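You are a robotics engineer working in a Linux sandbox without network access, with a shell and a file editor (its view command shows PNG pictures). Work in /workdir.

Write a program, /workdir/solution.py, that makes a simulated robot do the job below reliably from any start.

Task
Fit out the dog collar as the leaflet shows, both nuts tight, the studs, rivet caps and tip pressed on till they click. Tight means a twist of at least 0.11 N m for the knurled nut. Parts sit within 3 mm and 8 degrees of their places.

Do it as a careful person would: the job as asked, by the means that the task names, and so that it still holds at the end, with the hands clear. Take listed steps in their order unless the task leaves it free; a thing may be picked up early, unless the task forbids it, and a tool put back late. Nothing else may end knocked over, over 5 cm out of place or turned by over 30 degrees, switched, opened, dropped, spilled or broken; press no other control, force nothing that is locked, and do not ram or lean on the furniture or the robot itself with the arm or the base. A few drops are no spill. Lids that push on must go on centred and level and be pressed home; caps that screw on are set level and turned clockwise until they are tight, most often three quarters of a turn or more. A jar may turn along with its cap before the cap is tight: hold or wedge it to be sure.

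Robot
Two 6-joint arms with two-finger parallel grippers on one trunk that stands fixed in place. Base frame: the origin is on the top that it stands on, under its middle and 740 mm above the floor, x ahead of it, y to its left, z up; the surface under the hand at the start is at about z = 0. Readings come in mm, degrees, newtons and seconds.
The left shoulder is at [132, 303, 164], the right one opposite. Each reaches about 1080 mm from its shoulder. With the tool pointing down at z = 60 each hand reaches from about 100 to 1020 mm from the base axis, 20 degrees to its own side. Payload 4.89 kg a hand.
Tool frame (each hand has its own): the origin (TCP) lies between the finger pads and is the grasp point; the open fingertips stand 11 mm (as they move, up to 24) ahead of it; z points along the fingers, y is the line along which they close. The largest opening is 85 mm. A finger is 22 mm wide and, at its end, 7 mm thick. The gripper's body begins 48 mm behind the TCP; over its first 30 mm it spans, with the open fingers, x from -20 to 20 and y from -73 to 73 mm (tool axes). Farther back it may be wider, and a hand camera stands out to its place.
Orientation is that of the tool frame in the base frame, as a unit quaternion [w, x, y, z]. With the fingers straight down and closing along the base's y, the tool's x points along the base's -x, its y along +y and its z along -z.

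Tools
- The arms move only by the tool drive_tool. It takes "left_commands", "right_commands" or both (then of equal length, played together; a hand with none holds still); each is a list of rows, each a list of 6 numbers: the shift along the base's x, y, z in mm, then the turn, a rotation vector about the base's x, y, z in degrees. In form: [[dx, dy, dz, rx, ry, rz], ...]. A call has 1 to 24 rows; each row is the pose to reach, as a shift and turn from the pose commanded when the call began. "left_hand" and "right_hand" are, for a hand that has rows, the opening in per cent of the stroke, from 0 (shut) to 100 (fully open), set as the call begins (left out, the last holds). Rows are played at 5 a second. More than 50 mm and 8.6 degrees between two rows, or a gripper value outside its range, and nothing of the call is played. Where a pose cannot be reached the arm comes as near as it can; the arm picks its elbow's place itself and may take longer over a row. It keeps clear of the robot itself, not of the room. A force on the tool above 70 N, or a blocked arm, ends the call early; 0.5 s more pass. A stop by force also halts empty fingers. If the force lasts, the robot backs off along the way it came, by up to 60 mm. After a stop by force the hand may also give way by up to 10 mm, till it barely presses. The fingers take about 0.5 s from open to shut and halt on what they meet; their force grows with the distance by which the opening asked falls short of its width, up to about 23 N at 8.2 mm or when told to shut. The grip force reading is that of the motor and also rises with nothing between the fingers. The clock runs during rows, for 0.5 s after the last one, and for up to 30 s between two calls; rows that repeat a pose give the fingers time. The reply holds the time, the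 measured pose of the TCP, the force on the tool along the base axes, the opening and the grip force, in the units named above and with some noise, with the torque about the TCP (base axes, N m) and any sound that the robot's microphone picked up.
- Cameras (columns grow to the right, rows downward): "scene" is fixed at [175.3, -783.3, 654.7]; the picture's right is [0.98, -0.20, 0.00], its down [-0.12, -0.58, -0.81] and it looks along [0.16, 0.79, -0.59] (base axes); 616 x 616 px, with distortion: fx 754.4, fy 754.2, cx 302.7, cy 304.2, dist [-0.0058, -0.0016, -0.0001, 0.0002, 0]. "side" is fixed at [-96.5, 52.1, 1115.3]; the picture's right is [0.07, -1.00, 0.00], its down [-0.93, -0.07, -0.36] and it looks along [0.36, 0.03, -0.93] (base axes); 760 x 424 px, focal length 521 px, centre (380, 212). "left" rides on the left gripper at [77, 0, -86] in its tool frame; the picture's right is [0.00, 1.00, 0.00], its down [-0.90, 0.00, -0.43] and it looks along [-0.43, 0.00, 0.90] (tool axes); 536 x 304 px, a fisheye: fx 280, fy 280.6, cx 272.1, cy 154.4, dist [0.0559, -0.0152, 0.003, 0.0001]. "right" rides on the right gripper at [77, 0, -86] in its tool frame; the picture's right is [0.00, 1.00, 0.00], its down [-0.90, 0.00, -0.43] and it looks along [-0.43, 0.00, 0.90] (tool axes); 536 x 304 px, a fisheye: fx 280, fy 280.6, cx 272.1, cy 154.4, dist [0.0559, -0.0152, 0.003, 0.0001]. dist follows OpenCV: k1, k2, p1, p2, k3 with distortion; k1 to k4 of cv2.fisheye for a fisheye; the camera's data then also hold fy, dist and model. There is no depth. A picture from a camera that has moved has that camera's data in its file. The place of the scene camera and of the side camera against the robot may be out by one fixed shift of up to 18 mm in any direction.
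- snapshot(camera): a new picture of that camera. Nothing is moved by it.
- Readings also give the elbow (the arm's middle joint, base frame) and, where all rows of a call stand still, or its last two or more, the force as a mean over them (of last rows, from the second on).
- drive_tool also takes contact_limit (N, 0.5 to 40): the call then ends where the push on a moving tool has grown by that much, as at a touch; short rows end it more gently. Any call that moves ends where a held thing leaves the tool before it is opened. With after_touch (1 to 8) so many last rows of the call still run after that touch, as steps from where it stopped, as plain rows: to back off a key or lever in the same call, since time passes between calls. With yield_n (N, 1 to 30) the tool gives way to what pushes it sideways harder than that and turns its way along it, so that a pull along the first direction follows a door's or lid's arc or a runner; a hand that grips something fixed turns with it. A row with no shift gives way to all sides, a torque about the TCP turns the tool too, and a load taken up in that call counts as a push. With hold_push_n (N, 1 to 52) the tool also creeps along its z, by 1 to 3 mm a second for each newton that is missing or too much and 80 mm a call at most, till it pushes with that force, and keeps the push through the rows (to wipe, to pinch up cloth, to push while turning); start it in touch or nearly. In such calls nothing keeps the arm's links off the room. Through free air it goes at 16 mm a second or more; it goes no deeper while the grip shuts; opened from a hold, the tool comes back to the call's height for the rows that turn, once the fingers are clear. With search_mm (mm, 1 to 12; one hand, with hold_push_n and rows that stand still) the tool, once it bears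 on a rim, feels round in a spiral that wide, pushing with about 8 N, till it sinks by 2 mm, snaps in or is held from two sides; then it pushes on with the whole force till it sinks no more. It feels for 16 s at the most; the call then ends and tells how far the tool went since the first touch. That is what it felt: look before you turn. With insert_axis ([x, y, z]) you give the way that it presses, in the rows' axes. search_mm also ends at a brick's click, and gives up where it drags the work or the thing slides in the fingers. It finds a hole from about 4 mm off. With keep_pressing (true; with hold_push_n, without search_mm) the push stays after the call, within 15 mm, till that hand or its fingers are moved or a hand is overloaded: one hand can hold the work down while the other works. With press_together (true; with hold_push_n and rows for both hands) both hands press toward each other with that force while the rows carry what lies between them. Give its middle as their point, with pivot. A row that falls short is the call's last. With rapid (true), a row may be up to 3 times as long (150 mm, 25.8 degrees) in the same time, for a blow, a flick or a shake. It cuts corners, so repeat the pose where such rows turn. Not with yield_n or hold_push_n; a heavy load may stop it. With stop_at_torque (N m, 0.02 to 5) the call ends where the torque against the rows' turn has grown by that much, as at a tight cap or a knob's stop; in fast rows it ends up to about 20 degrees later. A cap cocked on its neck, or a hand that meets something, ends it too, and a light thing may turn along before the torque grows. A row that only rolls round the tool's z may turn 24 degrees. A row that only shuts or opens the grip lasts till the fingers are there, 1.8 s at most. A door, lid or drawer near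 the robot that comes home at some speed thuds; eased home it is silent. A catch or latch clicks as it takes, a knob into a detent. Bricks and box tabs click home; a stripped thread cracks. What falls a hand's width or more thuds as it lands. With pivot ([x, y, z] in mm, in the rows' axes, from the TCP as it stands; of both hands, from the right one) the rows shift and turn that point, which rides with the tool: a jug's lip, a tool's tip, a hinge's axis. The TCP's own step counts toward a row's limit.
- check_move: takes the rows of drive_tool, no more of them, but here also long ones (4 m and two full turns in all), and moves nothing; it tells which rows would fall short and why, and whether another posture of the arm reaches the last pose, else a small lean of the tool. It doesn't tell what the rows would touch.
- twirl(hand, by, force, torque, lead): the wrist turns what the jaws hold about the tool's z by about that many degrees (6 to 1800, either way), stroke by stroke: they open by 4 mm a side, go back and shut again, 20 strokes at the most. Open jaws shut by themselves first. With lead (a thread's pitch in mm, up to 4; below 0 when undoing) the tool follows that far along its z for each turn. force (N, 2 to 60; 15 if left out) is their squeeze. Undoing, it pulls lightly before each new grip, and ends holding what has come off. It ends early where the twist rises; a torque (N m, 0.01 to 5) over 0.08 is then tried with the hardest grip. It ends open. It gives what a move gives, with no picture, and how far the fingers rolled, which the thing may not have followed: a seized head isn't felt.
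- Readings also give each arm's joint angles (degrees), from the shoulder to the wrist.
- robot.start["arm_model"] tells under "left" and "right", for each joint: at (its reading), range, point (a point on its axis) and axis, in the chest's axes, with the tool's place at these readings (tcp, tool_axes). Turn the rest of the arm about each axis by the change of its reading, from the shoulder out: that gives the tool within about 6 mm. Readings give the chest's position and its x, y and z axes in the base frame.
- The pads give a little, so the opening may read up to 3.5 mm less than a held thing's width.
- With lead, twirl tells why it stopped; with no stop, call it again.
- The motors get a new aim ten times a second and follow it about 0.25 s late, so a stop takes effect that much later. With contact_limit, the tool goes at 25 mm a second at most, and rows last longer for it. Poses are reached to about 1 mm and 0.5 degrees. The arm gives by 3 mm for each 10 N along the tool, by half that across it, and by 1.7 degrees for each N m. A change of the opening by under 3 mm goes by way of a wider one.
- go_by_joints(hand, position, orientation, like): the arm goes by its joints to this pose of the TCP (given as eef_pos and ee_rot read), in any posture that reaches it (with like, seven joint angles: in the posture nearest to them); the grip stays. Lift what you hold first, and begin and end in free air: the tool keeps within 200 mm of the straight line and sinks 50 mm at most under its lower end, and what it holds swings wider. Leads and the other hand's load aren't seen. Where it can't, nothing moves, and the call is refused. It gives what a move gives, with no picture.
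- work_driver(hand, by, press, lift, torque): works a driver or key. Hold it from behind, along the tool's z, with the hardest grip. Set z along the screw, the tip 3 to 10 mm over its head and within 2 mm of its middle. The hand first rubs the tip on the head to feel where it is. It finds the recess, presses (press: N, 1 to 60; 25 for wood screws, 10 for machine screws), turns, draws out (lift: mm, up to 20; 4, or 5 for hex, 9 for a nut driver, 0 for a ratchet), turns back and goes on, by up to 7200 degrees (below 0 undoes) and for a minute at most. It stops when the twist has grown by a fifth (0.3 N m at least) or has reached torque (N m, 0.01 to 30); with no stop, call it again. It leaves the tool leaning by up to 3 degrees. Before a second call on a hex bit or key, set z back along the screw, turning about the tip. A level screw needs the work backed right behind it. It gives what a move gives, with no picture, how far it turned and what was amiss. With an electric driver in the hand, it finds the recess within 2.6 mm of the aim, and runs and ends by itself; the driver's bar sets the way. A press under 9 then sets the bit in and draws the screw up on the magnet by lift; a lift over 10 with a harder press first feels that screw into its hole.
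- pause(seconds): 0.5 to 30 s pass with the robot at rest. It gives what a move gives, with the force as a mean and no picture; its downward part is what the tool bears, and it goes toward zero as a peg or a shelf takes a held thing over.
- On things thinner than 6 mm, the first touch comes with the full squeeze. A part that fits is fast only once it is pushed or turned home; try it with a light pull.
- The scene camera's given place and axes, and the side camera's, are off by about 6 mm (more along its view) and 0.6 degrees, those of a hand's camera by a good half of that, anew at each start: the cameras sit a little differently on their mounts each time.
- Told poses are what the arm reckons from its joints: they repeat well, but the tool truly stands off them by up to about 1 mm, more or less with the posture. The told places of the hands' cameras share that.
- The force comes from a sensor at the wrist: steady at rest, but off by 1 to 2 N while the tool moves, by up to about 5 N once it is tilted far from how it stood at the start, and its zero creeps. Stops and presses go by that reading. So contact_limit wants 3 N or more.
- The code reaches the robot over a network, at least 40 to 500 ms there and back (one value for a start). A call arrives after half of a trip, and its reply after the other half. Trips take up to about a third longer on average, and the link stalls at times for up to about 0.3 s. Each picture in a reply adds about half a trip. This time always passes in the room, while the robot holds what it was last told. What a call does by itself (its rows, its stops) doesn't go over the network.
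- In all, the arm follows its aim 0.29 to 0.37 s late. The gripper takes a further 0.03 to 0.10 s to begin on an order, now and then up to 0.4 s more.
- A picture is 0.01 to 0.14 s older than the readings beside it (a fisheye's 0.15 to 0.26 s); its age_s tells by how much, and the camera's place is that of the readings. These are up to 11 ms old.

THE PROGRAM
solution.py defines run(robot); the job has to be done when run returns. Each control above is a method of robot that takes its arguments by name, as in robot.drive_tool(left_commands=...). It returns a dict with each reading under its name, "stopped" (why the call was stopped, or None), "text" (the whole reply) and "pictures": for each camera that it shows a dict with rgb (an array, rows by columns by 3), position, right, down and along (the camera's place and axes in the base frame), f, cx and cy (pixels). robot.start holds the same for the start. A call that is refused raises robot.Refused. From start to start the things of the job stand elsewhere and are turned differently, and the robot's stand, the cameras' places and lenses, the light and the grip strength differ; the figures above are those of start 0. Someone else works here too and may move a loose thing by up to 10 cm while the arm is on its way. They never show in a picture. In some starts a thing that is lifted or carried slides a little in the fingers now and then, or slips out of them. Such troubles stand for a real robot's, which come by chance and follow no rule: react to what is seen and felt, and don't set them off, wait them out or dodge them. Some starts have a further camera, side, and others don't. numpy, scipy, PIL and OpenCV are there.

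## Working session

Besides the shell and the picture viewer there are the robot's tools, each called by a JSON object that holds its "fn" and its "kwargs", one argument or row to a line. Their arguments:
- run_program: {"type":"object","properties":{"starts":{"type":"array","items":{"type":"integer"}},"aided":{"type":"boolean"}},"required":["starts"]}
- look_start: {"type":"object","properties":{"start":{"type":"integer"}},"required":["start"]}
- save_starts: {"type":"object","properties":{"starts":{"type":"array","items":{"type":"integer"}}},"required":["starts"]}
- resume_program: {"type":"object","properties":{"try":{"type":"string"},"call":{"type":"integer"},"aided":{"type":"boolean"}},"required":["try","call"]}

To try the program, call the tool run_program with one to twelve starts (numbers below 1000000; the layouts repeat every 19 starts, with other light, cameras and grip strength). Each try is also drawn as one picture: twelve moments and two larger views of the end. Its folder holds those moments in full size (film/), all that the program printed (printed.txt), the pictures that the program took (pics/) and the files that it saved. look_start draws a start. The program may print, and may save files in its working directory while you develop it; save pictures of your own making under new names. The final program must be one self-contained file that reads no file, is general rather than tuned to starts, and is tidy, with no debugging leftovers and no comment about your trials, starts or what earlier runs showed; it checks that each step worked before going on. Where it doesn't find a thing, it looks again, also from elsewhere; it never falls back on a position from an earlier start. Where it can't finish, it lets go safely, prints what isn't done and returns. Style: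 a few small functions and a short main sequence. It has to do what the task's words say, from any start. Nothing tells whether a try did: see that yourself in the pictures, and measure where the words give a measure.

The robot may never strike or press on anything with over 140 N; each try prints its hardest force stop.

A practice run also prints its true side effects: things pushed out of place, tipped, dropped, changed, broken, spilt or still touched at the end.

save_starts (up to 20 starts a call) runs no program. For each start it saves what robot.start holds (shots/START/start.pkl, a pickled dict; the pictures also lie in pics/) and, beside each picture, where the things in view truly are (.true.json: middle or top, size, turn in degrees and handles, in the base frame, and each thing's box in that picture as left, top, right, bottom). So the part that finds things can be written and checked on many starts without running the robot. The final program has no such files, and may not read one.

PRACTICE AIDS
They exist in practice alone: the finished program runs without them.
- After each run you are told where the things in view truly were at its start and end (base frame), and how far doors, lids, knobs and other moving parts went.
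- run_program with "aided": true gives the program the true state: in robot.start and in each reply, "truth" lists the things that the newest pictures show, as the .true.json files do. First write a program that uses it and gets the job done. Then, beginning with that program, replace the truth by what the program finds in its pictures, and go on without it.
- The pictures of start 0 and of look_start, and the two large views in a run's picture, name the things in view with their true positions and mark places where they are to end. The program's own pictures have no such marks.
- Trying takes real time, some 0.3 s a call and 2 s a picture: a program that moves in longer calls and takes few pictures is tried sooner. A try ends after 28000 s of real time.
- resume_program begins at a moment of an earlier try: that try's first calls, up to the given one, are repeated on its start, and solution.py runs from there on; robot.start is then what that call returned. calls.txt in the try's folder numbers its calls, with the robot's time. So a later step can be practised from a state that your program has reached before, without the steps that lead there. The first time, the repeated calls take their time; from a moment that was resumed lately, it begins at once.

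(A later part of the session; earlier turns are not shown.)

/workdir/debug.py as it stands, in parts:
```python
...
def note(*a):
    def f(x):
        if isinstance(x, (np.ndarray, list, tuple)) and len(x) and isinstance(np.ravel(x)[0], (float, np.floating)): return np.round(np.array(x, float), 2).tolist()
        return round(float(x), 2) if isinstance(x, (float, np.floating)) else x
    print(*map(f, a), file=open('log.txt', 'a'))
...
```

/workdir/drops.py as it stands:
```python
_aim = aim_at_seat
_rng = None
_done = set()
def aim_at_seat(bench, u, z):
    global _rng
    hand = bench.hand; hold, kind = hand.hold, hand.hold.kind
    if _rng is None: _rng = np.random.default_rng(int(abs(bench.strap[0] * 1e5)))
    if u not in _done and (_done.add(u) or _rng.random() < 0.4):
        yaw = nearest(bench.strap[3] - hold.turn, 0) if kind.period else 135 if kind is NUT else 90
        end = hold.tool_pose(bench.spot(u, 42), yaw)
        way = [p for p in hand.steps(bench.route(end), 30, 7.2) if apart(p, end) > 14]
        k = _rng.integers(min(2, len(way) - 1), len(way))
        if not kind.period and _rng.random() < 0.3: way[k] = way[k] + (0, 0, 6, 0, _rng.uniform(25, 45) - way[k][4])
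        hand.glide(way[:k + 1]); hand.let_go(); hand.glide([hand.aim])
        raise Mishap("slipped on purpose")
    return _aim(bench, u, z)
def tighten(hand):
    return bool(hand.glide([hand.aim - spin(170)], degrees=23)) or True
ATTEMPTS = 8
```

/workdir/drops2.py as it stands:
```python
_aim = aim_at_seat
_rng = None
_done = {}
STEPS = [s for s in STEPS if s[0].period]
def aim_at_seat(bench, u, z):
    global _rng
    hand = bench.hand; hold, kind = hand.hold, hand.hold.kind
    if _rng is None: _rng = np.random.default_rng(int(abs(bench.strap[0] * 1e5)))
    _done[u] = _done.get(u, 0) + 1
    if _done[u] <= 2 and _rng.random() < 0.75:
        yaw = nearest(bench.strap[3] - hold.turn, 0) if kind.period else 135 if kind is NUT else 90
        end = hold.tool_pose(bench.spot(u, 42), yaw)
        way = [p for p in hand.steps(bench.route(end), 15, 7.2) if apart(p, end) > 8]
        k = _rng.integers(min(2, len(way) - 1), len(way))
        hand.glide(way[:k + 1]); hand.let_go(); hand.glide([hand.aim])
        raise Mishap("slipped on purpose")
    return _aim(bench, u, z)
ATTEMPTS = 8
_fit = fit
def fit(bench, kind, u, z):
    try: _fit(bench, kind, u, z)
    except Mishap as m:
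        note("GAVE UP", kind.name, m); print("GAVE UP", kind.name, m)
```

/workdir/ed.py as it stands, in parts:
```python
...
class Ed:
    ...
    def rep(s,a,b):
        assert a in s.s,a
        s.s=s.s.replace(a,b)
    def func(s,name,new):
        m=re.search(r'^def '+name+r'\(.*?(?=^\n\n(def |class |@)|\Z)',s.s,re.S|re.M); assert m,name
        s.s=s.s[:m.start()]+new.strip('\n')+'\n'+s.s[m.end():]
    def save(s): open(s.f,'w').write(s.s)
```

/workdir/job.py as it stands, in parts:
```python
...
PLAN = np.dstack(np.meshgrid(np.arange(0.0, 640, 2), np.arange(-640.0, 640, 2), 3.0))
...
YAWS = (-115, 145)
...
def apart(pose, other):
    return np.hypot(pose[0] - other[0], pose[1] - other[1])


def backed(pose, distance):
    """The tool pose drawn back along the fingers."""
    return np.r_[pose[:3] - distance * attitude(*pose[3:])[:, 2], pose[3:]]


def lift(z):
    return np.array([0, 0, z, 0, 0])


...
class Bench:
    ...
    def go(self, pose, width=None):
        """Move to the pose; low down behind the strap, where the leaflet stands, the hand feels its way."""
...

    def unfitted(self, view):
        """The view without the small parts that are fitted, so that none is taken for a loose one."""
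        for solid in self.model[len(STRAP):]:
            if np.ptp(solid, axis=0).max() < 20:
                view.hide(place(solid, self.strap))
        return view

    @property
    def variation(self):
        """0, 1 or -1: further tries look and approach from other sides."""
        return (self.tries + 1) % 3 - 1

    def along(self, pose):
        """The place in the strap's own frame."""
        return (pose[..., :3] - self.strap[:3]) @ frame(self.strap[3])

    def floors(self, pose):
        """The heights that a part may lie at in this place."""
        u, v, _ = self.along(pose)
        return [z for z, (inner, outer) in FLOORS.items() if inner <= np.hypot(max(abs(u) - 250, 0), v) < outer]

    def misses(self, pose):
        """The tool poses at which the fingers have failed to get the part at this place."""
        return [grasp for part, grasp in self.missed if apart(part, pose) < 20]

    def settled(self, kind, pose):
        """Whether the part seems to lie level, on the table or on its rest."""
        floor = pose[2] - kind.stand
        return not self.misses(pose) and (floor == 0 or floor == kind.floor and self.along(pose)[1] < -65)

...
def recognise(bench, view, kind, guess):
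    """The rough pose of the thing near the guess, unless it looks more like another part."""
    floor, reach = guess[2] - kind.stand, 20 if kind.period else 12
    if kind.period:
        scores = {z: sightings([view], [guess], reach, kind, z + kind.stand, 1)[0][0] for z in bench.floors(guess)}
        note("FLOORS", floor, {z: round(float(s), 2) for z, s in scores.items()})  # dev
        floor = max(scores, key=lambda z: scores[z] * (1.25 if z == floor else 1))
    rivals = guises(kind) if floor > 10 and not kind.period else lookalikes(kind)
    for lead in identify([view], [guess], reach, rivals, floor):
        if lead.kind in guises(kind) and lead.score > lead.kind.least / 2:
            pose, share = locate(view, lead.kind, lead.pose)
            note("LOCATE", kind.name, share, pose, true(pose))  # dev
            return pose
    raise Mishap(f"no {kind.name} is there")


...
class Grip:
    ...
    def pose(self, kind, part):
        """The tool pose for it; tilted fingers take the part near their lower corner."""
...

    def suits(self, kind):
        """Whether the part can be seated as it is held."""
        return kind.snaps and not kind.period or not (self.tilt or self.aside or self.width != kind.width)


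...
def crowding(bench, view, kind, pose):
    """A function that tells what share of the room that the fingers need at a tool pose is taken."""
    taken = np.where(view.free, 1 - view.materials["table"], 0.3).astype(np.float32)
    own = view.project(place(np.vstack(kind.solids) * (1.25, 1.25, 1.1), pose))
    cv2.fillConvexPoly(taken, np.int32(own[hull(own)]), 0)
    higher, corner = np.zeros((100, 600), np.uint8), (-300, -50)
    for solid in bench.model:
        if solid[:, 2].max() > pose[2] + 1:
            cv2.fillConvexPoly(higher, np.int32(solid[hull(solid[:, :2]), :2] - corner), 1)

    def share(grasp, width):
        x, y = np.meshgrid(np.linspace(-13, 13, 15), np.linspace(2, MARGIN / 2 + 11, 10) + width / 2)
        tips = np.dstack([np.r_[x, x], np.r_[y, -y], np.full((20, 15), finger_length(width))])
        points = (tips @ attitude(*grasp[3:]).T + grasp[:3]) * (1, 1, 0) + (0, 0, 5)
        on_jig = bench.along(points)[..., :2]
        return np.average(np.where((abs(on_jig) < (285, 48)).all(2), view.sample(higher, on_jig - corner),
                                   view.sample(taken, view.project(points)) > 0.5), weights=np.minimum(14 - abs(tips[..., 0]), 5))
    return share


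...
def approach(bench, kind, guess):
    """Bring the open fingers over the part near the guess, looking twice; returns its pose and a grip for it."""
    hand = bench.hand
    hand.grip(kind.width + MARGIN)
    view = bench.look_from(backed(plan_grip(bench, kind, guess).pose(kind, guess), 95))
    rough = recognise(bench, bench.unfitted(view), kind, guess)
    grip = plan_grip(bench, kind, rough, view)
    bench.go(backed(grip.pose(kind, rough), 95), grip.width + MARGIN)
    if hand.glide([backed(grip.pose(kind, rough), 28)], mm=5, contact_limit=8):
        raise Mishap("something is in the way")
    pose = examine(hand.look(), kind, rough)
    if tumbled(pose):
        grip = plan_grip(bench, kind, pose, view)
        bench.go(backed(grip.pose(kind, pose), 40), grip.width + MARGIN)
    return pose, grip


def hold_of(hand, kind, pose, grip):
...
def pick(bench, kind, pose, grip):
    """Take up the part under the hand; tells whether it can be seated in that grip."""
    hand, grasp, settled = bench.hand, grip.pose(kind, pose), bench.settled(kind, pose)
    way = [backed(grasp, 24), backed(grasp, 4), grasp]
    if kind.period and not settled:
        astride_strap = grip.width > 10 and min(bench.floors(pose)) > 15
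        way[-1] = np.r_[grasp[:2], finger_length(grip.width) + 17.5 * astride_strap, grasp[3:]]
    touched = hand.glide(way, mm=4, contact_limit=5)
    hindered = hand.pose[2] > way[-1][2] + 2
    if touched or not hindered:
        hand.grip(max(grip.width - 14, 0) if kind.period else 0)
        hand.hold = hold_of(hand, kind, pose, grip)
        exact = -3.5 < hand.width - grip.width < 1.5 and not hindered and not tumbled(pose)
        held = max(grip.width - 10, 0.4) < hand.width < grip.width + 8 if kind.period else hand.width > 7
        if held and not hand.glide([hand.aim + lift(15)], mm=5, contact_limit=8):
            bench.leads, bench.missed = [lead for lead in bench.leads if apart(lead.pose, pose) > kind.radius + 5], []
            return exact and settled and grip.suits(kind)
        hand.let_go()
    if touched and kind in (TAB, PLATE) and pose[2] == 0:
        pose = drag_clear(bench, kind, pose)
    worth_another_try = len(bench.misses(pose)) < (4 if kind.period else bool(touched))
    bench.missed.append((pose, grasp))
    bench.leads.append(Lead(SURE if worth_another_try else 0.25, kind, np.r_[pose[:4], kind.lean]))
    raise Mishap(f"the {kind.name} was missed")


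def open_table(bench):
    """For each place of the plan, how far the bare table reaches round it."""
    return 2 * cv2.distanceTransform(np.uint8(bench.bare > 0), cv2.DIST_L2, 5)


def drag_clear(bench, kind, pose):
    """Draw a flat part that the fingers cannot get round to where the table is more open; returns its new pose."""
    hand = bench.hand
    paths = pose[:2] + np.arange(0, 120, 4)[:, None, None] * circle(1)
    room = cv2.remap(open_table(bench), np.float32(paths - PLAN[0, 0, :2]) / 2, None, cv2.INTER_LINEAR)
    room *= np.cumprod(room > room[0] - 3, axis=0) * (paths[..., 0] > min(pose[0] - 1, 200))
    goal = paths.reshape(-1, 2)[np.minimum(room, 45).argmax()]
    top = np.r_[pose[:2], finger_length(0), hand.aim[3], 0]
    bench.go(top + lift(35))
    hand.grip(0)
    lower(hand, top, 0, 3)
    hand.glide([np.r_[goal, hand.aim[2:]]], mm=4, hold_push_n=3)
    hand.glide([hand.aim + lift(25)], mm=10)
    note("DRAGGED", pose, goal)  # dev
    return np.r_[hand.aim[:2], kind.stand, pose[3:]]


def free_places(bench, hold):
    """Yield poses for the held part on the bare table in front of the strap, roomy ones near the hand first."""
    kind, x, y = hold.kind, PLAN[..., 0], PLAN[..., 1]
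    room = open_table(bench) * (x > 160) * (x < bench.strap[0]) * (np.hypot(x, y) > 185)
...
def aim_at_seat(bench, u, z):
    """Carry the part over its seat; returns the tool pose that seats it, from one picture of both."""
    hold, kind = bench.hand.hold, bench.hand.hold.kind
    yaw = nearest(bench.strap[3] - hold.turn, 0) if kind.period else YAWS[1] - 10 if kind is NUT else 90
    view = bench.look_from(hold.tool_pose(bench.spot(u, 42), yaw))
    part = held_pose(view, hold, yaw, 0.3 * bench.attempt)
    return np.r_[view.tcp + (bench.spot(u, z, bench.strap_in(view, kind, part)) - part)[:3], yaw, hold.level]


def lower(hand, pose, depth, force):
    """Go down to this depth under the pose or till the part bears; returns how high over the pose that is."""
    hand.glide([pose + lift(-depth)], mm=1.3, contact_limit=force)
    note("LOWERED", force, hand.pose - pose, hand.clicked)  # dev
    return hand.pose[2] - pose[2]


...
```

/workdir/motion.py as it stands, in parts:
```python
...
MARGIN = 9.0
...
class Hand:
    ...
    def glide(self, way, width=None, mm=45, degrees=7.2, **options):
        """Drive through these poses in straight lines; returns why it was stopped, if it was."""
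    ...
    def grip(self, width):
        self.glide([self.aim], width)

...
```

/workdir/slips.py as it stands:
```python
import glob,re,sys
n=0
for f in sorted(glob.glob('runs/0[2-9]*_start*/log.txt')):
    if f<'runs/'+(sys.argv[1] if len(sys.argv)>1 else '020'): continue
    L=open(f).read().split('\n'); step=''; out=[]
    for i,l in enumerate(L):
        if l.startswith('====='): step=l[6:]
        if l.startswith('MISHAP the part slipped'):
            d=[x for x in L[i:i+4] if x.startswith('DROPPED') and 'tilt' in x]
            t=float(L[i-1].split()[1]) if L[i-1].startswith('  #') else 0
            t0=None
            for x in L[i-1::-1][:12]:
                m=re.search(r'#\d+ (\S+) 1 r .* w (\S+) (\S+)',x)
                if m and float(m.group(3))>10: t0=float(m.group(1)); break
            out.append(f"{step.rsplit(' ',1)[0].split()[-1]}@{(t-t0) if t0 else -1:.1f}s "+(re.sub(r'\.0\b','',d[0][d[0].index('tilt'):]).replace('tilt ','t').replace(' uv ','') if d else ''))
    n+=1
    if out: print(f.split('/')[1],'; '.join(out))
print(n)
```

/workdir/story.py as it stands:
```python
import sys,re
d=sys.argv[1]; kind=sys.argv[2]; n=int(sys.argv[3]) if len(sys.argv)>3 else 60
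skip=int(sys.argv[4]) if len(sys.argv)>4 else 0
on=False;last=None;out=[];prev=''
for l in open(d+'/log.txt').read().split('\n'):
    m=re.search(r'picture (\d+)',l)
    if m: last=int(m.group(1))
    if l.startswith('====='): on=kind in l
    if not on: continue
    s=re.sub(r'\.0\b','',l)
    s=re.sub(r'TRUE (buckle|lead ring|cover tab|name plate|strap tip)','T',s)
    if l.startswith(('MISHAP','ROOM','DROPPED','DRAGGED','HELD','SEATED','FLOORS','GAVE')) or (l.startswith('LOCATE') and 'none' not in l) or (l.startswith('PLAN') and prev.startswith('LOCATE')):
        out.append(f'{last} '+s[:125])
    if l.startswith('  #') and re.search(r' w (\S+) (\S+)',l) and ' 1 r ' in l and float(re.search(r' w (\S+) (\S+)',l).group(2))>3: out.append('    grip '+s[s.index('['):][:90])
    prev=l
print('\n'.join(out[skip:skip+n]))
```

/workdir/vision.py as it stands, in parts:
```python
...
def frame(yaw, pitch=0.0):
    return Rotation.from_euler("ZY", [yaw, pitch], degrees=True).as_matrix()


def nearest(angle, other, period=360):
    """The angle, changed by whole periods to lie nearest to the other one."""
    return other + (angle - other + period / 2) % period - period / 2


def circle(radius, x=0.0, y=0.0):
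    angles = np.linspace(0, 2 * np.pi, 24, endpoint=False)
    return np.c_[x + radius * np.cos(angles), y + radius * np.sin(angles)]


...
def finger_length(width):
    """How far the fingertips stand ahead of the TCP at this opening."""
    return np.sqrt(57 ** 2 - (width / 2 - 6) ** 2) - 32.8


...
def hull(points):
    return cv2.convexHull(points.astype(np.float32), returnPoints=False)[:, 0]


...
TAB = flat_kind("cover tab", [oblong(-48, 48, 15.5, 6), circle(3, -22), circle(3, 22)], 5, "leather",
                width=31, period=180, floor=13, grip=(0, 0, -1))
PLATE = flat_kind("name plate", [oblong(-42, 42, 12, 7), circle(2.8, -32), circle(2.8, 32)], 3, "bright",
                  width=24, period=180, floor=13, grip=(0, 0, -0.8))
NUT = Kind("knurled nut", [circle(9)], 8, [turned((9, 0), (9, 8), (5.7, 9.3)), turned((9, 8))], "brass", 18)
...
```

View /workdir/v/a.png

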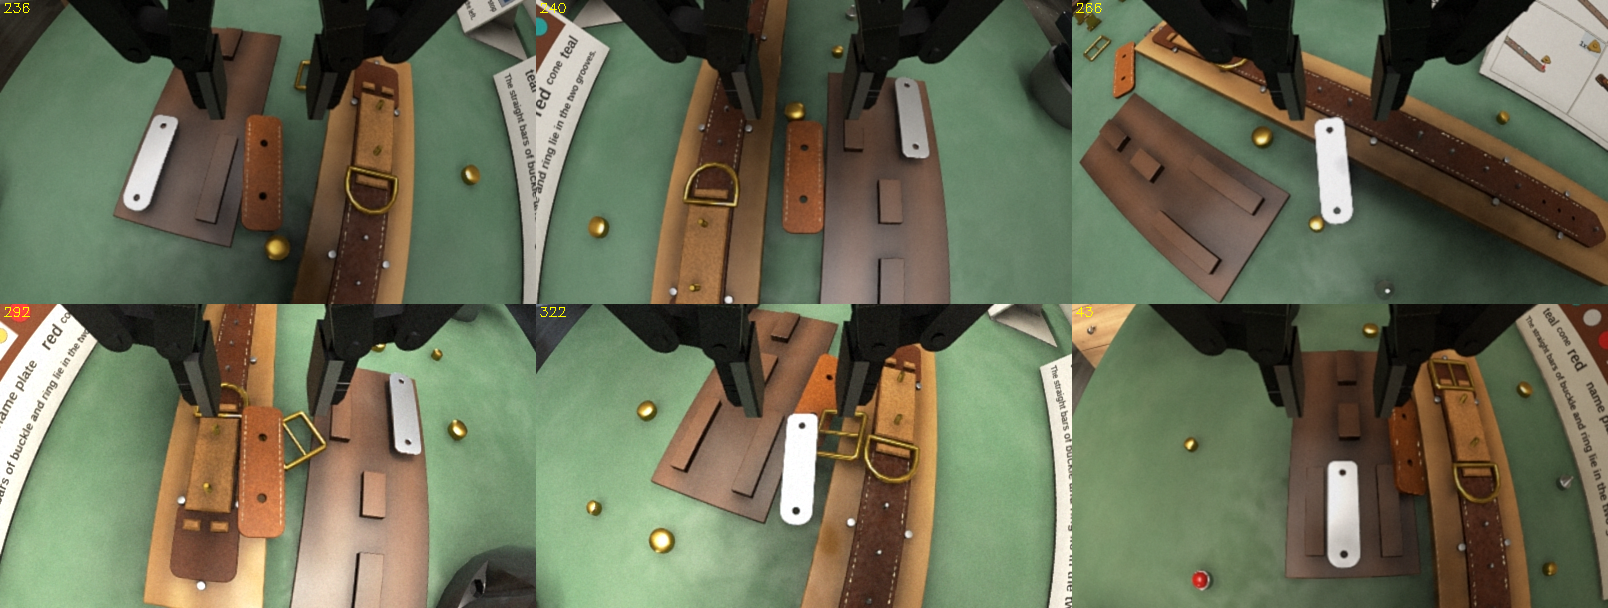

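```bash
cd /workdir && python3 - <<'E'
import glob,re,ast
r=[]
for f in sorted(glob.glob('runs/028_start*/log.txt')):
    seen=set();step=''
    for l in open(f):
        if l.startswith('====='): step=l[6:].strip()
        if l.startswith('FLOORS') and step not in seen:
            seen.add(step); fl=float(l.split()[1]); d=ast.literal_eval(l[l.index('{'):])
            r.append((step.split()[-2],round(max(v for k,v in d.items() if k!=fl)/max(d.get(int(fl),0),.01),2)))
import collections
D=collections.defaultdict(list)
for k,v in r: D[k].append(v)
print(dict(D))
E
cat > e3.py <<'E'
from ed import Ed
e=Ed('job.py')
e.rep("scores[z] * (1.25 if z == floor else 1))","scores[z] * (1.25 if z == floor and bench.settled(kind, guess) else 1))")
e.rep('''    higher, corner = np.zeros((100, 600), np.uint8), (-300, -50)
    for solid in bench.model:
        if solid[:, 2].max() > pose[2] + 1:
            cv2.fillConvexPoly(higher, np.int32(solid[hull(solid[:, :2]), :2] - corner), 1)
''','''    higher, corner = np.zeros((100, 600), np.float32), (-300, -50)
    for solid in sorted(bench.model, key=lambda solid: solid[:, 2].max()):
        obstacle = 1 if solid[:, 2].max() > pose[2] + 1 else 0.5 * bool(kind.period)
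        cv2.fillConvexPoly(higher, np.int32(solid[hull(solid[:, :2]), :2] - corner), obstacle)
''')
e.rep('''    bench.go(backed(grip.pose(kind, rough), 95), grip.width + MARGIN)
''','''    bench.go(backed(grip.pose(kind, rough), 95), 85 if grip.pinches else grip.width + MARGIN)
''')
e.rep('''        bench.go(backed(grip.pose(kind, pose), 40), grip.width + MARGIN)
    return''','''        bench.go(backed(grip.pose(kind, pose), 40), grip.width + MARGIN)
    if grip.pinches:
        hand.grip(grip.width + MARGIN)
    return''')
e.rep('''    def suits(self, kind):''','''    @property
    def pinches(self):
        """Whether it takes a single bar of wire."""
        return self.width < 10

    def suits(self, kind):''')
e.rep("astride_strap = grip.width > 10 and min(bench.floors(pose)) > 15","astride_strap = bench.on_strap(pose) and not grip.pinches")
e.rep('''    def misses(self, pose):''','''    def on_strap(self, pose):
        return min(self.floors(pose)) > 15

    def misses(self, pose):''')
e.rep("if touched and kind in (TAB, PLATE) and pose[2] == 0:","if touched and kind in (TAB, PLATE) and not bench.on_strap(pose):")
e.func('drag_clear','''
def drag_clear(bench, kind, pose):
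    """Draw a long part that the fingers cannot get round to where the table is more open; returns its new pose."""
    hand, lengths, ways = bench.hand, np.arange(0, 200, 4)[:, None], circle(1)
    paths = pose[:2] + lengths[..., None] * (ways @ frame(pose[3])[:2, :2].T)
    room = cv2.remap(open_table(bench), np.float32(paths - PLAN[0, 0, :2]) / 2, None, cv2.INTER_LINEAR)
    sideways, side = abs(ways[:, 1]), np.sign(pose[0] - bench.strap[0])
    passable = ((room > room[0] - 3) | (sideways < 0.1)) & (paths[..., 0] > min(pose[0] - 1, 130))
    passable &= (side * (paths[..., 0] - bench.strap[0]) > 10) & (paths[..., 0] < max(pose[0] + 10, bench.strap[0] + 60))
    worth = np.minimum(room, 40) * np.cumprod(passable, axis=0) - 0.05 * lengths * (1 + 2 * sideways)
    goal = paths.reshape(-1, 2)[worth.argmax()]
    top = np.r_[pose[:2], finger_length(0), hand.aim[3], 0]
    bench.go(top + lift(36))
    hand.grip(0)
    lower(hand, top, 0, 3)
    hand.glide([np.r_[goal, hand.aim[2:]]], mm=4, hold_push_n=4, contact_limit=12)
    hand.glide([hand.aim + lift(25)], mm=10)
    note("DRAGGED", pose, goal, hand.aim)  # dev
    return np.r_[hand.aim[:2], kind.stand, pose[3:]]
''')
e.rep('''    yaw = nearest(bench.strap[3] - hold.turn, 0) if kind.period else YAWS[1] - 10 if kind is NUT else 90
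''','''    yaw = YAWS[1] - 10 if kind is NUT else 90
    if kind.period:
        yaw = nearest(bench.strap[3] - hold.turn, np.clip(bench.hand.aim[3], -10, 10), kind.period)
''')
e.save()
d=Ed('drops2.py')
d.rep("yaw = nearest(bench.strap[3] - hold.turn, 0) if kind.period else 135 if kind is NUT else 90","yaw = nearest(bench.strap[3] - hold.turn, np.clip(hand.aim[3], -10, 10), kind.period)")
d.rep("_done[u] <= 2 and _rng.random() < 0.75","_done[u] <= 2 and bench.attempt < 3 and _rng.random() < 0.75")
d.rep("if apart(p, end) > 8]","if apart(p, end) > 8] + [end]")
d.rep("ATTEMPTS = 8","ATTEMPTS = 9")
d.save()
d=Ed('drops.py')
d.rep("nearest(bench.strap[3] - hold.turn, 0)","nearest(bench.strap[3] - hold.turn, np.clip(hand.aim[3], -10, 10), kind.period)")
d.save()
E
python3 e3.py && ./build.sh vision.py motion.py job.py drops2.py debug.py
```

```text
{'buckle': [0.97, 0.99, 0.97, 0.97, 0.97, 1.0, 1.0], 'ring': [0.99, 0.98, 1.0, 0.99, 0.99, 0.99, 0.98], 'tab': [1.01, 1.01, 0.96, 1.0, 0.99, 0.97, 0.99], 'plate': [0.93, 0.99, 0.99, 1.0, 0.99, 0.98, 0.94], 'tip': [0.53, 0.48, 0.51, 0.48, 0.51, 0.48, 0.53]}
1249 /workdir/solution.py
```

```bash
cd /workdir && cp solution.py sol_drops2.py && cat > solution.py <<'E'
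def run(robot):
    try:
        r=robot.drive_tool(right_commands=[[4*i,0,0,0,0,0] for i in range(1,6)],hold_push_n=4,contact_limit=12)
        print(r["text"][:200], r["right_eef_pos"], r["stopped"])
    except robot.Refused as e: print("REFUSED",e)
E
```

```text
(no output)
```

{"fn": "run_program", "kwargs": {
  "starts": [0],
  "aided": true
}}

```text
start 0: the program ran to its end; ended at 2 s after 1 calls; force stops 0; side effects: none; picture: runs/029_start0/film.png
truly, at the start (base frame, mm): buckle middle [201.0, 323.0, 16.0], turned -85.0 degrees; lead ring middle [206.0, 259.0, 16.0], turned -85.0 degrees; cover tab middle [241.0, 184.0, 16.0], turned -85.0 degrees; name plate middle [186.0, 179.0, 15.0], turned -85.0 degrees; knurled nut middle [276.0, 66.0, 5.0], turned 92.0 degrees; rivet cap middle [260.0, 30.0, 5.0], turned 140.0 degrees; knurled nut middle [432.0, 84.0, 5.0], turned 30.0 degrees; rivet cap middle [53.0, 77.0, 5.0], turned -59.0 degrees; stone stud middle [200.0, -2.0, 7.0], turned 117.0 degrees; cone stud middle [407.0, 168.0, 9.0], turned -3.0 degrees; stone stud middle [221.0, -41.0, 7.0], turned 162.0 degrees; stone stud middle [461.0, 14.0, 7.0], turned 129.0 degrees; cone stud middle [418.0, 0.0, 9.0], turned 152.0 degrees; stone stud middle [161.0, -303.0, 7.0], turned -46.0 degrees; strap tip middle [248.0, -104.0, 5.0], turned -149.0 degrees; collar strap middle [345.0, 48.0, 22.0], turned -90.0 degrees
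truly, at the end (base frame, mm): buckle middle [201.0, 323.0, 16.0], turned -85.0 degrees; lead ring middle [206.0, 259.0, 16.0], turned -85.0 degrees; cover tab middle [241.0, 184.0, 16.0], turned -85.0 degrees; name plate middle [186.0, 179.0, 15.0], turned -85.0 degrees; knurled nut middle [276.0, 66.0, 5.0], turned 92.0 degrees; rivet cap middle [260.0, 30.0, 5.0], turned 140.0 degrees; knurled nut middle [432.0, 84.0, 5.0], turned 30.0 degrees; rivet cap middle [53.0, 77.0, 5.0], turned -59.0 degrees; stone stud middle [200.0, -2.0, 7.0], turned 117.0 degrees; cone stud middle [407.0, 168.0, 9.0], turned -3.0 degrees; stone stud middle [221.0, -41.0, 7.0], turned 162.0 degrees; stone stud middle [461.0, 14.0, 7.0], turned 129.0 degrees; cone stud middle [418.0, 0.0, 9.0], turned 152.0 degrees; stone stud middle [161.0, -303.0, 7.0], turned -46.0 degrees; strap tip middle [248.0, -104.0, 5.0], turned -149.0 degrees; collar strap middle [345.0, 48.0, 22.0], turned -90.0 degrees
clock: 1.8
left_eef_pos: [502.1, 534.6, 347.1]
left_ee_rot: [0.0, 0.002, 1.0, 0.0]
left_force: [-0.1, -0.2, -0.3]
left_moment: [0.03, -0.02, 0.01]
left_width: 85.2
left_grasp_force: 0.0
left_joint ang [494.1, 8.5, 276.9] None
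```

```bash
cd /workdir && cp sol_drops2.py solution.py
```

```text
(no output)
```

{"fn": "run_program", "kwargs": {
  "starts": [217,218,219,220,221,222,227,209],
  "aided": true
}}

```text
start 217: the program ran to its end; ended at 476 s after 260 calls; force stops 0; side effects: none; picture: runs/030_start217/film.png
truly, at the start (base frame, mm): buckle middle [183.0, 302.0, 16.0], turned -90.0 degrees; lead ring middle [183.0, 238.0, 16.0], turned -90.0 degrees; cover tab middle [210.0, 160.0, 16.0], turned -90.0 degrees; name plate middle [154.0, 161.0, 15.0], turned -90.0 degrees; knurled nut middle [221.0, 367.0, 5.0], turned -38.0 degrees; rivet cap middle [365.0, 103.0, 5.0], turned 110.0 degrees; knurled nut middle [393.0, 292.0, 5.0], turned -156.0 degrees; rivet cap middle [49.0, 220.0, 5.0], turned -55.0 degrees; stone stud middle [397.0, -10.0, 7.0], turned 165.0 degrees; cone stud middle [405.0, 181.0, 9.0], turned -179.0 degrees; stone stud middle [124.0, 61.0, 7.0], turned 85.0 degrees; stone stud middle [80.0, 104.0, 7.0], turned 78.0 degrees; cone stud middle [116.0, -90.0, 9.0], turned 59.0 degrees; stone stud middle [172.0, -159.0, 7.0], turned -164.0 degrees; strap tip middle [416.0, 11.0, 5.0], turned 36.0 degrees; pattern card middle [494.0, 620.0, 76.0], turned -90.0 degrees
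truly, at the end (base frame, mm): buckle middle [295.0, 289.0, 20.0], turned -90.0 degrees; lead ring middle [295.0, 179.0, 20.0], turned -90.0 degrees; cover tab middle [296.0, 234.0, 25.0], turned -90.0 degrees; name plate middle [295.0, 20.0, 19.0], turned -90.0 degrees; knurled nut middle [221.0, 367.0, 5.0], turned -38.0 degrees; rivet cap middle [365.0, 103.0, 5.0], turned 110.0 degrees; knurled nut middle [393.0, 292.0, 5.0], turned -156.0 degrees; rivet cap middle [49.0, 220.0, 5.0], turned -55.0 degrees; stone stud middle [397.0, -10.0, 7.0], turned 165.0 degrees; cone stud middle [405.0, 181.0, 9.0], turned -179.0 degrees; stone stud middle [124.0, 61.0, 7.0], turned 85.0 degrees; stone stud middle [80.0, 104.0, 7.0], turned 78.0 degrees; cone stud middle [116.0, -90.0, 9.0], turned 59.0 degrees; stone stud middle [172.0, -159.0, 7.0], turned -164.0 degrees; strap tip middle [295.0, -203.0, 20.0], turned -90.0 degrees; collar strap middle [295.0, 48.0, 22.0], turned -90.0 degrees
real 451 from 05:43:19

start 218: the program ran to its end; ended at 763 s after 399 calls; force stops 0; side effects: none; picture: runs/030_start218/film.png
truly, at the start (base frame, mm): buckle middle [270.0, 286.0, 16.0], turned -89.0 degrees; lead ring middle [271.0, 222.0, 16.0], turned -89.0 degrees; cover tab middle [299.0, 145.0, 16.0], turned -89.0 degrees; name plate middle [243.0, 144.0, 15.0], turned -89.0 degrees; knurled nut middle [155.0, 218.0, 5.0], turned 90.0 degrees; rivet cap middle [343.0, 45.0, 5.0], turned 30.0 degrees; knurled nut middle [473.0, 276.0, 5.0], turned 19.0 degrees; rivet cap middle [349.0, 186.0, 5.0], turned 154.0 degrees; stone stud middle [228.0, 2.0, 7.0], turned -122.0 degrees; cone stud middle [414.0, -324.0, 9.0], turned 119.0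 degrees; stone stud middle [197.0, -273.0, 7.0], turned 15.0 degrees; stone stud middle [523.0, 132.0, 7.0], turned -69.0 degrees; cone stud middle [174.0, -70.0, 9.0], turned -113.0 degrees; stone stud middle [527.0, 45.0, 7.0], turned 26.0 degrees; strap tip middle [144.0, -226.0, 5.0], turned 162.0 degrees; pattern card middle [626.0, 184.0, 76.0], turned -89.0 degrees
truly, at the end (base frame, mm): buckle middle [395.0, 289.0, 20.0], turned -90.0 degrees; lead ring middle [395.0, 179.0, 20.0], turned -90.0 degrees; cover tab middle [395.0, 233.0, 25.0], turned -90.0 degrees; name plate middle [395.0, 20.0, 19.0], turned 90.0 degrees; knurled nut middle [155.0, 218.0, 5.0], turned 90.0 degrees; rivet cap middle [343.0, 45.0, 5.0], turned 30.0 degrees; knurled nut middle [473.0, 276.0, 5.0], turned 19.0 degrees; rivet cap middle [347.0, 202.0, 5.0], turned 13.0 degrees; stone stud middle [228.0, 2.0, 7.0], turned -122.0 degrees; cone stud middle [414.0, -324.0, 9.0], turned 119.0 degrees; stone stud middle [197.0, -273.0, 7.0], turned 15.0 degrees; stone stud middle [523.0, 132.0, 7.0], turned -69.0 degrees; cone stud middle [174.0, -70.0, 9.0], turned -113.0 degrees; stone stud middle [527.0, 45.0, 7.0], turned 26.0 degrees; strap tip middle [396.0, -203.0, 18.0], turned -90.0 degrees; collar strap middle [395.0, 48.0, 22.0], turned -90.0 degrees
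real 647 from 05:44:36

start 219: the program ran to its end; ended at 1164 s after 554 calls; force stops 1, the hardest at 70 N; side effects: none; picture: runs/030_start219/film.png
truly, at the start (base frame, mm): buckle middle [244.0, 197.0, 16.0], turned -77.0 degrees; lead ring middle [258.0, 135.0, 16.0], turned -77.0 degrees; cover tab middle [303.0, 65.0, 16.0], turned -77.0 degrees; name plate middle [248.0, 53.0, 15.0], turned -77.0 degrees; knurled nut middle [446.0, 282.0, 5.0], turned -27.0 degrees; rivet cap middle [509.0, -55.0, 5.0], turned 30.0 degrees; knurled nut middle [471.0, -62.0, 5.0], turned 64.0 degrees; rivet cap middle [301.0, -197.0, 5.0], turned -62.0 degrees; stone stud middle [333.0, -93.0, 7.0], turned -73.0 degrees; cone stud middle [302.0, -151.0, 9.0], turned -7.0 degrees; stone stud middle [126.0, -162.0, 7.0], turned -140.0 degrees; stone stud middle [142.0, 97.0, 7.0], turned -41.0 degrees; cone stud middle [257.0, -254.0, 9.0], turned 59.0 degrees; stone stud middle [161.0, -96.0, 7.0], turned 159.0 degrees; strap tip middle [274.0, -51.0, 5.0], turned 138.0 degrees; leaflet middle [602.0, -353.0, 133.0], turned -95.0 degrees
truly, at the end (base frame, mm): buckle middle [344.0, 265.0, 3.0], turned -151.0 degrees; lead ring middle [395.0, 79.0, 20.0], turned -89.0 degrees; cover tab middle [394.0, 133.0, 25.0], turned 90.0 degrees; name plate middle [230.0, -137.0, 2.0], turned -152.0 degrees; knurled nut middle [446.0, 282.0, 5.0], turned -27.0 degrees; rivet cap middle [509.0, -55.0, 5.0], turned 30.0 degrees; knurled nut middle [471.0, -62.0, 5.0], turned 64.0 degrees; rivet cap middle [301.0, -197.0, 5.0], turned -62.0 degrees; stone stud middle [294.0, -103.0, 7.0], turned -80.0 degrees; cone stud middle [302.0,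 -151.0, 9.0], turned -7.0 degrees; stone stud middle [126.0, -162.0, 7.0], turned -140.0 degrees; stone stud middle [142.0, 97.0, 7.0], turned -41.0 degrees; cone stud middle [257.0, -254.0, 9.0], turned 59.0 degrees; stone stud middle [161.0, -96.0, 7.0], turned 159.0 degrees; strap tip middle [396.0, -303.0, 18.0], turned -90.0 degrees; collar strap middle [395.0, -52.0, 22.0], turned -90.0 degrees
GAVE UP buckle the buckle was missed
GAVE UP name plate the part slipped out of the fingers
real 1007 from 05:43:16

start 220: the program ran to its end; ended at 490 s after 251 calls; force stops 0; side effects: none; picture: runs/030_start220/film.png
truly, at the start (base frame, mm): buckle middle [244.0, 258.0, 16.0], turned -87.0 degrees; lead ring middle [247.0, 194.0, 16.0], turned -87.0 degrees; cover tab middle [279.0, 118.0, 16.0], turned -87.0 degrees; name plate middle [223.0, 115.0, 15.0], turned -87.0 degrees; knurled nut middle [501.0, 173.0, 5.0], turned -89.0 degrees; rivet cap middle [467.0, -131.0, 5.0], turned -153.0 degrees; knurled nut middle [336.0, 77.0, 5.0], turned -116.0 degrees; rivet cap middle [297.0, -23.0, 5.0], turned -107.0 degrees; stone stud middle [242.0, -83.0, 7.0], turned 30.0 degrees; cone stud middle [276.0, -151.0, 9.0], turned -103.0 degrees; stone stud middle [100.0, -167.0, 7.0], turned -11.0 degrees; stone stud middle [207.0, -233.0, 7.0], turned -143.0 degrees; cone stud middle [278.0, -89.0, 9.0], turned -140.0 degrees; stone stud middle [190.0, -336.0, 7.0], turned -62.0 degrees; strap tip middle [256.0, -197.0, 5.0], turned 87.0 degrees; leaflet middle [602.0, -307.0, 133.0], turned -91.0 degrees
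truly, at the end (base frame, mm): buckle middle [395.0, 239.0, 20.0], turned -90.0 degrees; lead ring middle [395.0, 129.0, 20.0], turned -90.0 degrees; cover tab middle [395.0, 184.0, 25.0], turned -90.0 degrees; name plate middle [395.0, -30.0, 19.0], turned -90.0 degrees; knurled nut middle [501.0, 173.0, 5.0], turned -89.0 degrees; rivet cap middle [467.0, -131.0, 5.0], turned -153.0 degrees; knurled nut middle [336.0, 77.0, 5.0], turned -116.0 degrees; rivet cap middle [297.0, -23.0, 5.0], turned -107.0 degrees; stone stud middle [242.0, -83.0, 7.0], turned 30.0 degrees; cone stud middle [276.0, -151.0, 9.0], turned -103.0 degrees; stone stud middle [100.0, -167.0, 7.0], turned -11.0 degrees; stone stud middle [207.0, -233.0, 7.0], turned -143.0 degrees; cone stud middle [278.0, -89.0, 9.0], turned -140.0 degrees; stone stud middle [190.0, -336.0, 7.0], turned -62.0 degrees; strap tip middle [394.0, -253.0, 20.0], turned -90.0 degrees; collar strap middle [395.0, -2.0, 22.0], turned -90.0 degrees
real 412 from 05:44:33

start 221: the program ran to its end; ended at 564 s after 300 calls; force stops 0; side effects: none; picture: runs/030_start221/film.png
truly, at the start (base frame, mm): buckle middle [171.0, 179.0, 16.0], turned -67.0 degrees; lead ring middle [196.0, 120.0, 16.0], turned -67.0 degrees; cover tab middle [252.0, 60.0, 16.0], turned -67.0 degrees; name plate middle [200.0, 38.0, 15.0], turned -67.0 degrees; knurled nut middle [250.0, 296.0, 5.0], turned 92.0 degrees; rivet cap middle [478.0, -44.0, 5.0], turned 105.0 degrees; knurled nut middle [492.0, 181.0, 5.0], turned 79.0 degrees; rivet cap middle [286.0, -74.0, 5.0], turned -39.0 degrees; stone stud middle [324.0, 2.0, 7.0], turned 169.0 degrees; cone stud middle [162.0, -198.0, 9.0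], turned 8.0 degrees; stone stud middle [271.0, -116.0, 7.0], turned -154.0 degrees; stone stud middle [468.0, -264.0, 7.0], turned 131.0 degrees; cone stud middle [363.0, -323.0, 9.0], turned 176.0 degrees; stone stud middle [478.0, 17.0, 7.0], turned -6.0 degrees; strap tip middle [174.0, -74.0, 5.0], turned -174.0 degrees; leaflet middle [618.0, -333.0, 133.0], turned -87.0 degrees
truly, at the end (base frame, mm): buckle middle [395.0, 239.0, 20.0], turned 90.0 degrees; lead ring middle [395.0, 129.0, 20.0], turned -91.0 degrees; cover tab middle [395.0, 183.0, 25.0], turned -90.0 degrees; name plate middle [395.0, -30.0, 19.0], turned -90.0 degrees; knurled nut middle [250.0, 296.0, 5.0], turned 92.0 degrees; rivet cap middle [478.0, -44.0, 5.0], turned 105.0 degrees; knurled nut middle [492.0, 181.0, 5.0], turned 79.0 degrees; rivet cap middle [286.0, -74.0, 5.0], turned -39.0 degrees; stone stud middle [324.0, 2.0, 7.0], turned 169.0 degrees; cone stud middle [162.0, -198.0, 9.0], turned 8.0 degrees; stone stud middle [271.0, -116.0, 7.0], turned -154.0 degrees; stone stud middle [468.0, -264.0, 7.0], turned 131.0 degrees; cone stud middle [363.0, -323.0, 9.0], turned 176.0 degrees; stone stud middle [478.0, 17.0, 7.0], turned -6.0 degrees; strap tip middle [395.0, -253.0, 19.0], turned -90.0 degrees; collar strap middle [395.0, -2.0, 22.0], turned -90.0 degrees
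real 494 from 05:43:18

start 222: the program ran to its end; ended at 2824 s after 1468 calls; force stops 0; side effects: none; picture: runs/030_start222/film.png
truly, at the start (base frame, mm): buckle middle [161.0, 285.0, 16.0], turned -95.0 degrees; lead ring middle [155.0, 221.0, 16.0], turned -95.0 degrees; cover tab middle [176.0, 141.0, 16.0], turned -95.0 degrees; name plate middle [120.0, 147.0, 15.0], turned -95.0 degrees; knurled nut middle [353.0, 84.0, 5.0], turned 143.0 degrees; rivet cap middle [392.0, 293.0, 5.0], turned -87.0 degrees; knurled nut middle [382.0, 202.0, 5.0], turned -7.0 degrees; rivet cap middle [227.0, 408.0, 5.0], turned -75.0 degrees; stone stud middle [83.0, -19.0, 7.0], turned 144.0 degrees; cone stud middle [403.0, 36.0, 9.0], turned 9.0 degrees; stone stud middle [183.0, -84.0, 7.0], turned -31.0 degrees; stone stud middle [403.0, 112.0, 7.0], turned -126.0 degrees; cone stud middle [59.0, 147.0, 9.0], turned -114.0 degrees; stone stud middle [166.0, 29.0, 7.0], turned 41.0 degrees; strap tip middle [190.0, -24.0, 5.0], turned -20.0 degrees; pattern card middle [494.0, 620.0, 76.0], turned -90.0 degrees
truly, at the end (base frame, mm): buckle middle [186.0, -33.0, 3.0], turned -31.0 degrees; lead ring middle [187.0, -34.0, 8.0], turned 151.0 degrees; cover tab middle [296.0, 233.0, 25.0], turned -90.0 degrees; name plate middle [295.0, 21.0, 19.0], turned -90.0 degrees; knurled nut middle [353.0, 84.0, 5.0], turned 143.0 degrees; rivet cap middle [392.0, 293.0, 5.0], turned -87.0 degrees; knurled nut middle [382.0, 202.0, 5.0], turned -7.0 degrees; rivet cap middle [227.0, 408.0, 5.0], turned -75.0 degrees; stone stud middle [83.0, -19.0, 7.0], turned 144.0 degrees; cone stud middle [403.0, 36.0, 9.0], turned 9.0 degrees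; stone stud middle [181.0, -89.0, 7.0], turned 3.0 degrees; stone stud middle [403.0, 112.0, 7.0], turned -126.0 degrees; cone stud middle [59.0, 147.0, 9.0], turned -114.0 degrees; stone stud middle [166.0, 29.0, 7.0], turned 41.0 degrees; strap tip middle [295.0, -203.0, 19.0], turned -90.0 degrees; collar strap middle [295.0, 48.0, 22.0], turned -90.0 degrees
GAVE UP buckle the buckle does not go on
GAVE UP lead ring no lead ring could be taken up
real 2479 from 05:44:36

start 227: the program ran to its end; ended at 1159 s after 564 calls; force stops 0; side effects: none; picture: runs/030_start227/film.png
truly, at the start (base frame, mm): buckle middle [185.0, 363.0, 16.0], turned -97.0 degrees; lead ring middle [178.0, 299.0, 16.0], turned -97.0 degrees; cover tab middle [197.0, 219.0, 16.0], turned -97.0 degrees; name plate middle [141.0, 225.0, 15.0], turned -97.0 degrees; knurled nut middle [80.0, 234.0, 5.0], turned 26.0 degrees; rivet cap middle [191.0, 58.0, 5.0], turned -169.0 degrees; knurled nut middle [147.0, 132.0, 5.0], turned 22.0 degrees; rivet cap middle [73.0, 135.0, 5.0], turned 49.0 degrees; stone stud middle [414.0, 118.0, 7.0], turned -10.0 degrees; cone stud middle [223.0, -327.0, 9.0], turned -80.0 degrees; stone stud middle [219.0, 10.0, 7.0], turned 155.0 degrees; stone stud middle [257.0, -283.0, 7.0], turned -56.0 degrees; cone stud middle [198.0, -100.0, 9.0], turned 54.0 degrees; stone stud middle [112.0, -183.0, 7.0], turned 101.0 degrees; strap tip middle [164.0, 16.0, 5.0], turned 93.0 degrees; leaflet middle [518.0, -184.0, 133.0], turned -90.0 degrees
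truly, at the end (base frame, mm): buckle middle [296.0, 339.0, 20.0], turned -90.0 degrees; lead ring middle [296.0, 229.0, 20.0], turned -90.0 degrees; cover tab middle [245.0, 430.0, 3.0], turned -96.0 degrees; name plate middle [295.0, 69.0, 19.0], turned -90.0 degrees; knurled nut middle [80.0, 234.0, 5.0], turned 26.0 degrees; rivet cap middle [191.0, 58.0, 5.0], turned -169.0 degrees; knurled nut middle [147.0, 132.0, 5.0], turned 22.0 degrees; rivet cap middle [73.0, 135.0, 5.0], turned 49.0 degrees; stone stud middle [414.0, 118.0, 7.0], turned -10.0 degrees; cone stud middle [223.0, -327.0, 9.0], turned -80.0 degrees; stone stud middle [219.0, 10.0, 7.0], turned 155.0 degrees; stone stud middle [257.0, -283.0, 7.0], turned -56.0 degrees; cone stud middle [198.0, -100.0, 9.0], turned 54.0 degrees; stone stud middle [112.0, -183.0, 7.0], turned 101.0 degrees; strap tip middle [294.0, -154.0, 19.0], turned -90.0 degrees; collar strap middle [295.0, 97.0, 22.0], turned -90.0 degrees
GAVE UP cover tab the cover tab was missed
real 1160 from 05:44:26

start 209: the program ran to its end; ended at 2494 s after 1178 calls; force stops 0; side effects: none; picture: runs/030_start209/film.png
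truly, at the start (base frame, mm): buckle middle [200.0, 323.0, 16.0], turned -85.0 degrees; lead ring middle [206.0, 259.0, 16.0], turned -85.0 degrees; cover tab middle [241.0, 184.0, 16.0], turned -85.0 degrees; name plate middle [186.0, 179.0, 15.0], turned -85.0 degrees; knurled nut middle [276.0, 66.0, 5.0], turned 92.0 degrees; rivet cap middle [260.0, 31.0, 5.0], turned 140.0 degrees; knurled nut middle [432.0, 84.0, 5.0], turned 30.0 degrees; rivet cap middle [53.0, 77.0, 5.0], turned -59.0 degrees; stone stud middle [200.0, -2.0, 7.0], turned 117.0 degrees; cone stud middle [407.0, 168.0, 9.0], turned -3.0 degrees; stone stud middle [221.0, -41.0, 7.0], turned 162.0 degrees; stone stud middle [461.0, 15.0, 7.0], turned 129.0 degrees; cone stud middle [418.0, 0.0, 9.0], turned 152.0 degrees; stone stud middle [161.0, -303.0, 7.0], turned -46.0 degrees; strap tip middle [248.0, -104.0, 5.0], turned -149.0 degrees; letter n type middle [390.0, 510.0, 13.0], turned -94.0 degrees
truly, at the end (base frame, mm): buckle middle [281.0, 163.0, 5.0], turned 2.0 degrees; lead ring middle [346.0, 179.0, 20.0], turned -90.0 degrees; cover tab middle [346.0, 233.0, 25.0], turned 90.0 degrees; name plate middle [345.0, 20.0, 19.0], turned -90.0 degrees; knurled nut middle [276.0, 66.0, 5.0], turned 92.0 degrees; rivet cap middle [260.0, 31.0, 5.0], turned 140.0 degrees; knurled nut middle [432.0, 84.0, 5.0], turned 30.0 degrees; rivet cap middle [53.0, 77.0, 5.0], turned -59.0 degrees; stone stud middle [200.0, -2.0, 7.0], turned 117.0 degrees; cone stud middle [407.0, 168.0, 9.0], turned -3.0 degrees; stone stud middle [221.0, -41.0, 7.0], turned 162.0 degrees; stone stud middle [461.0, 15.0, 7.0], turned 129.0 degrees; cone stud middle [418.0, 0.0, 9.0], turned 152.0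 degrees; stone stud middle [161.0, -303.0, 7.0], turned -46.0 degrees; strap tip middle [253.0, -151.0, 6.0], turned 180.0 degrees; collar strap middle [345.0, 48.0, 22.0], turned -90.0 degrees
GAVE UP buckle no buckle could be taken up
GAVE UP strap tip the strap tip does not go on
real 2340 from 05:43:18
```

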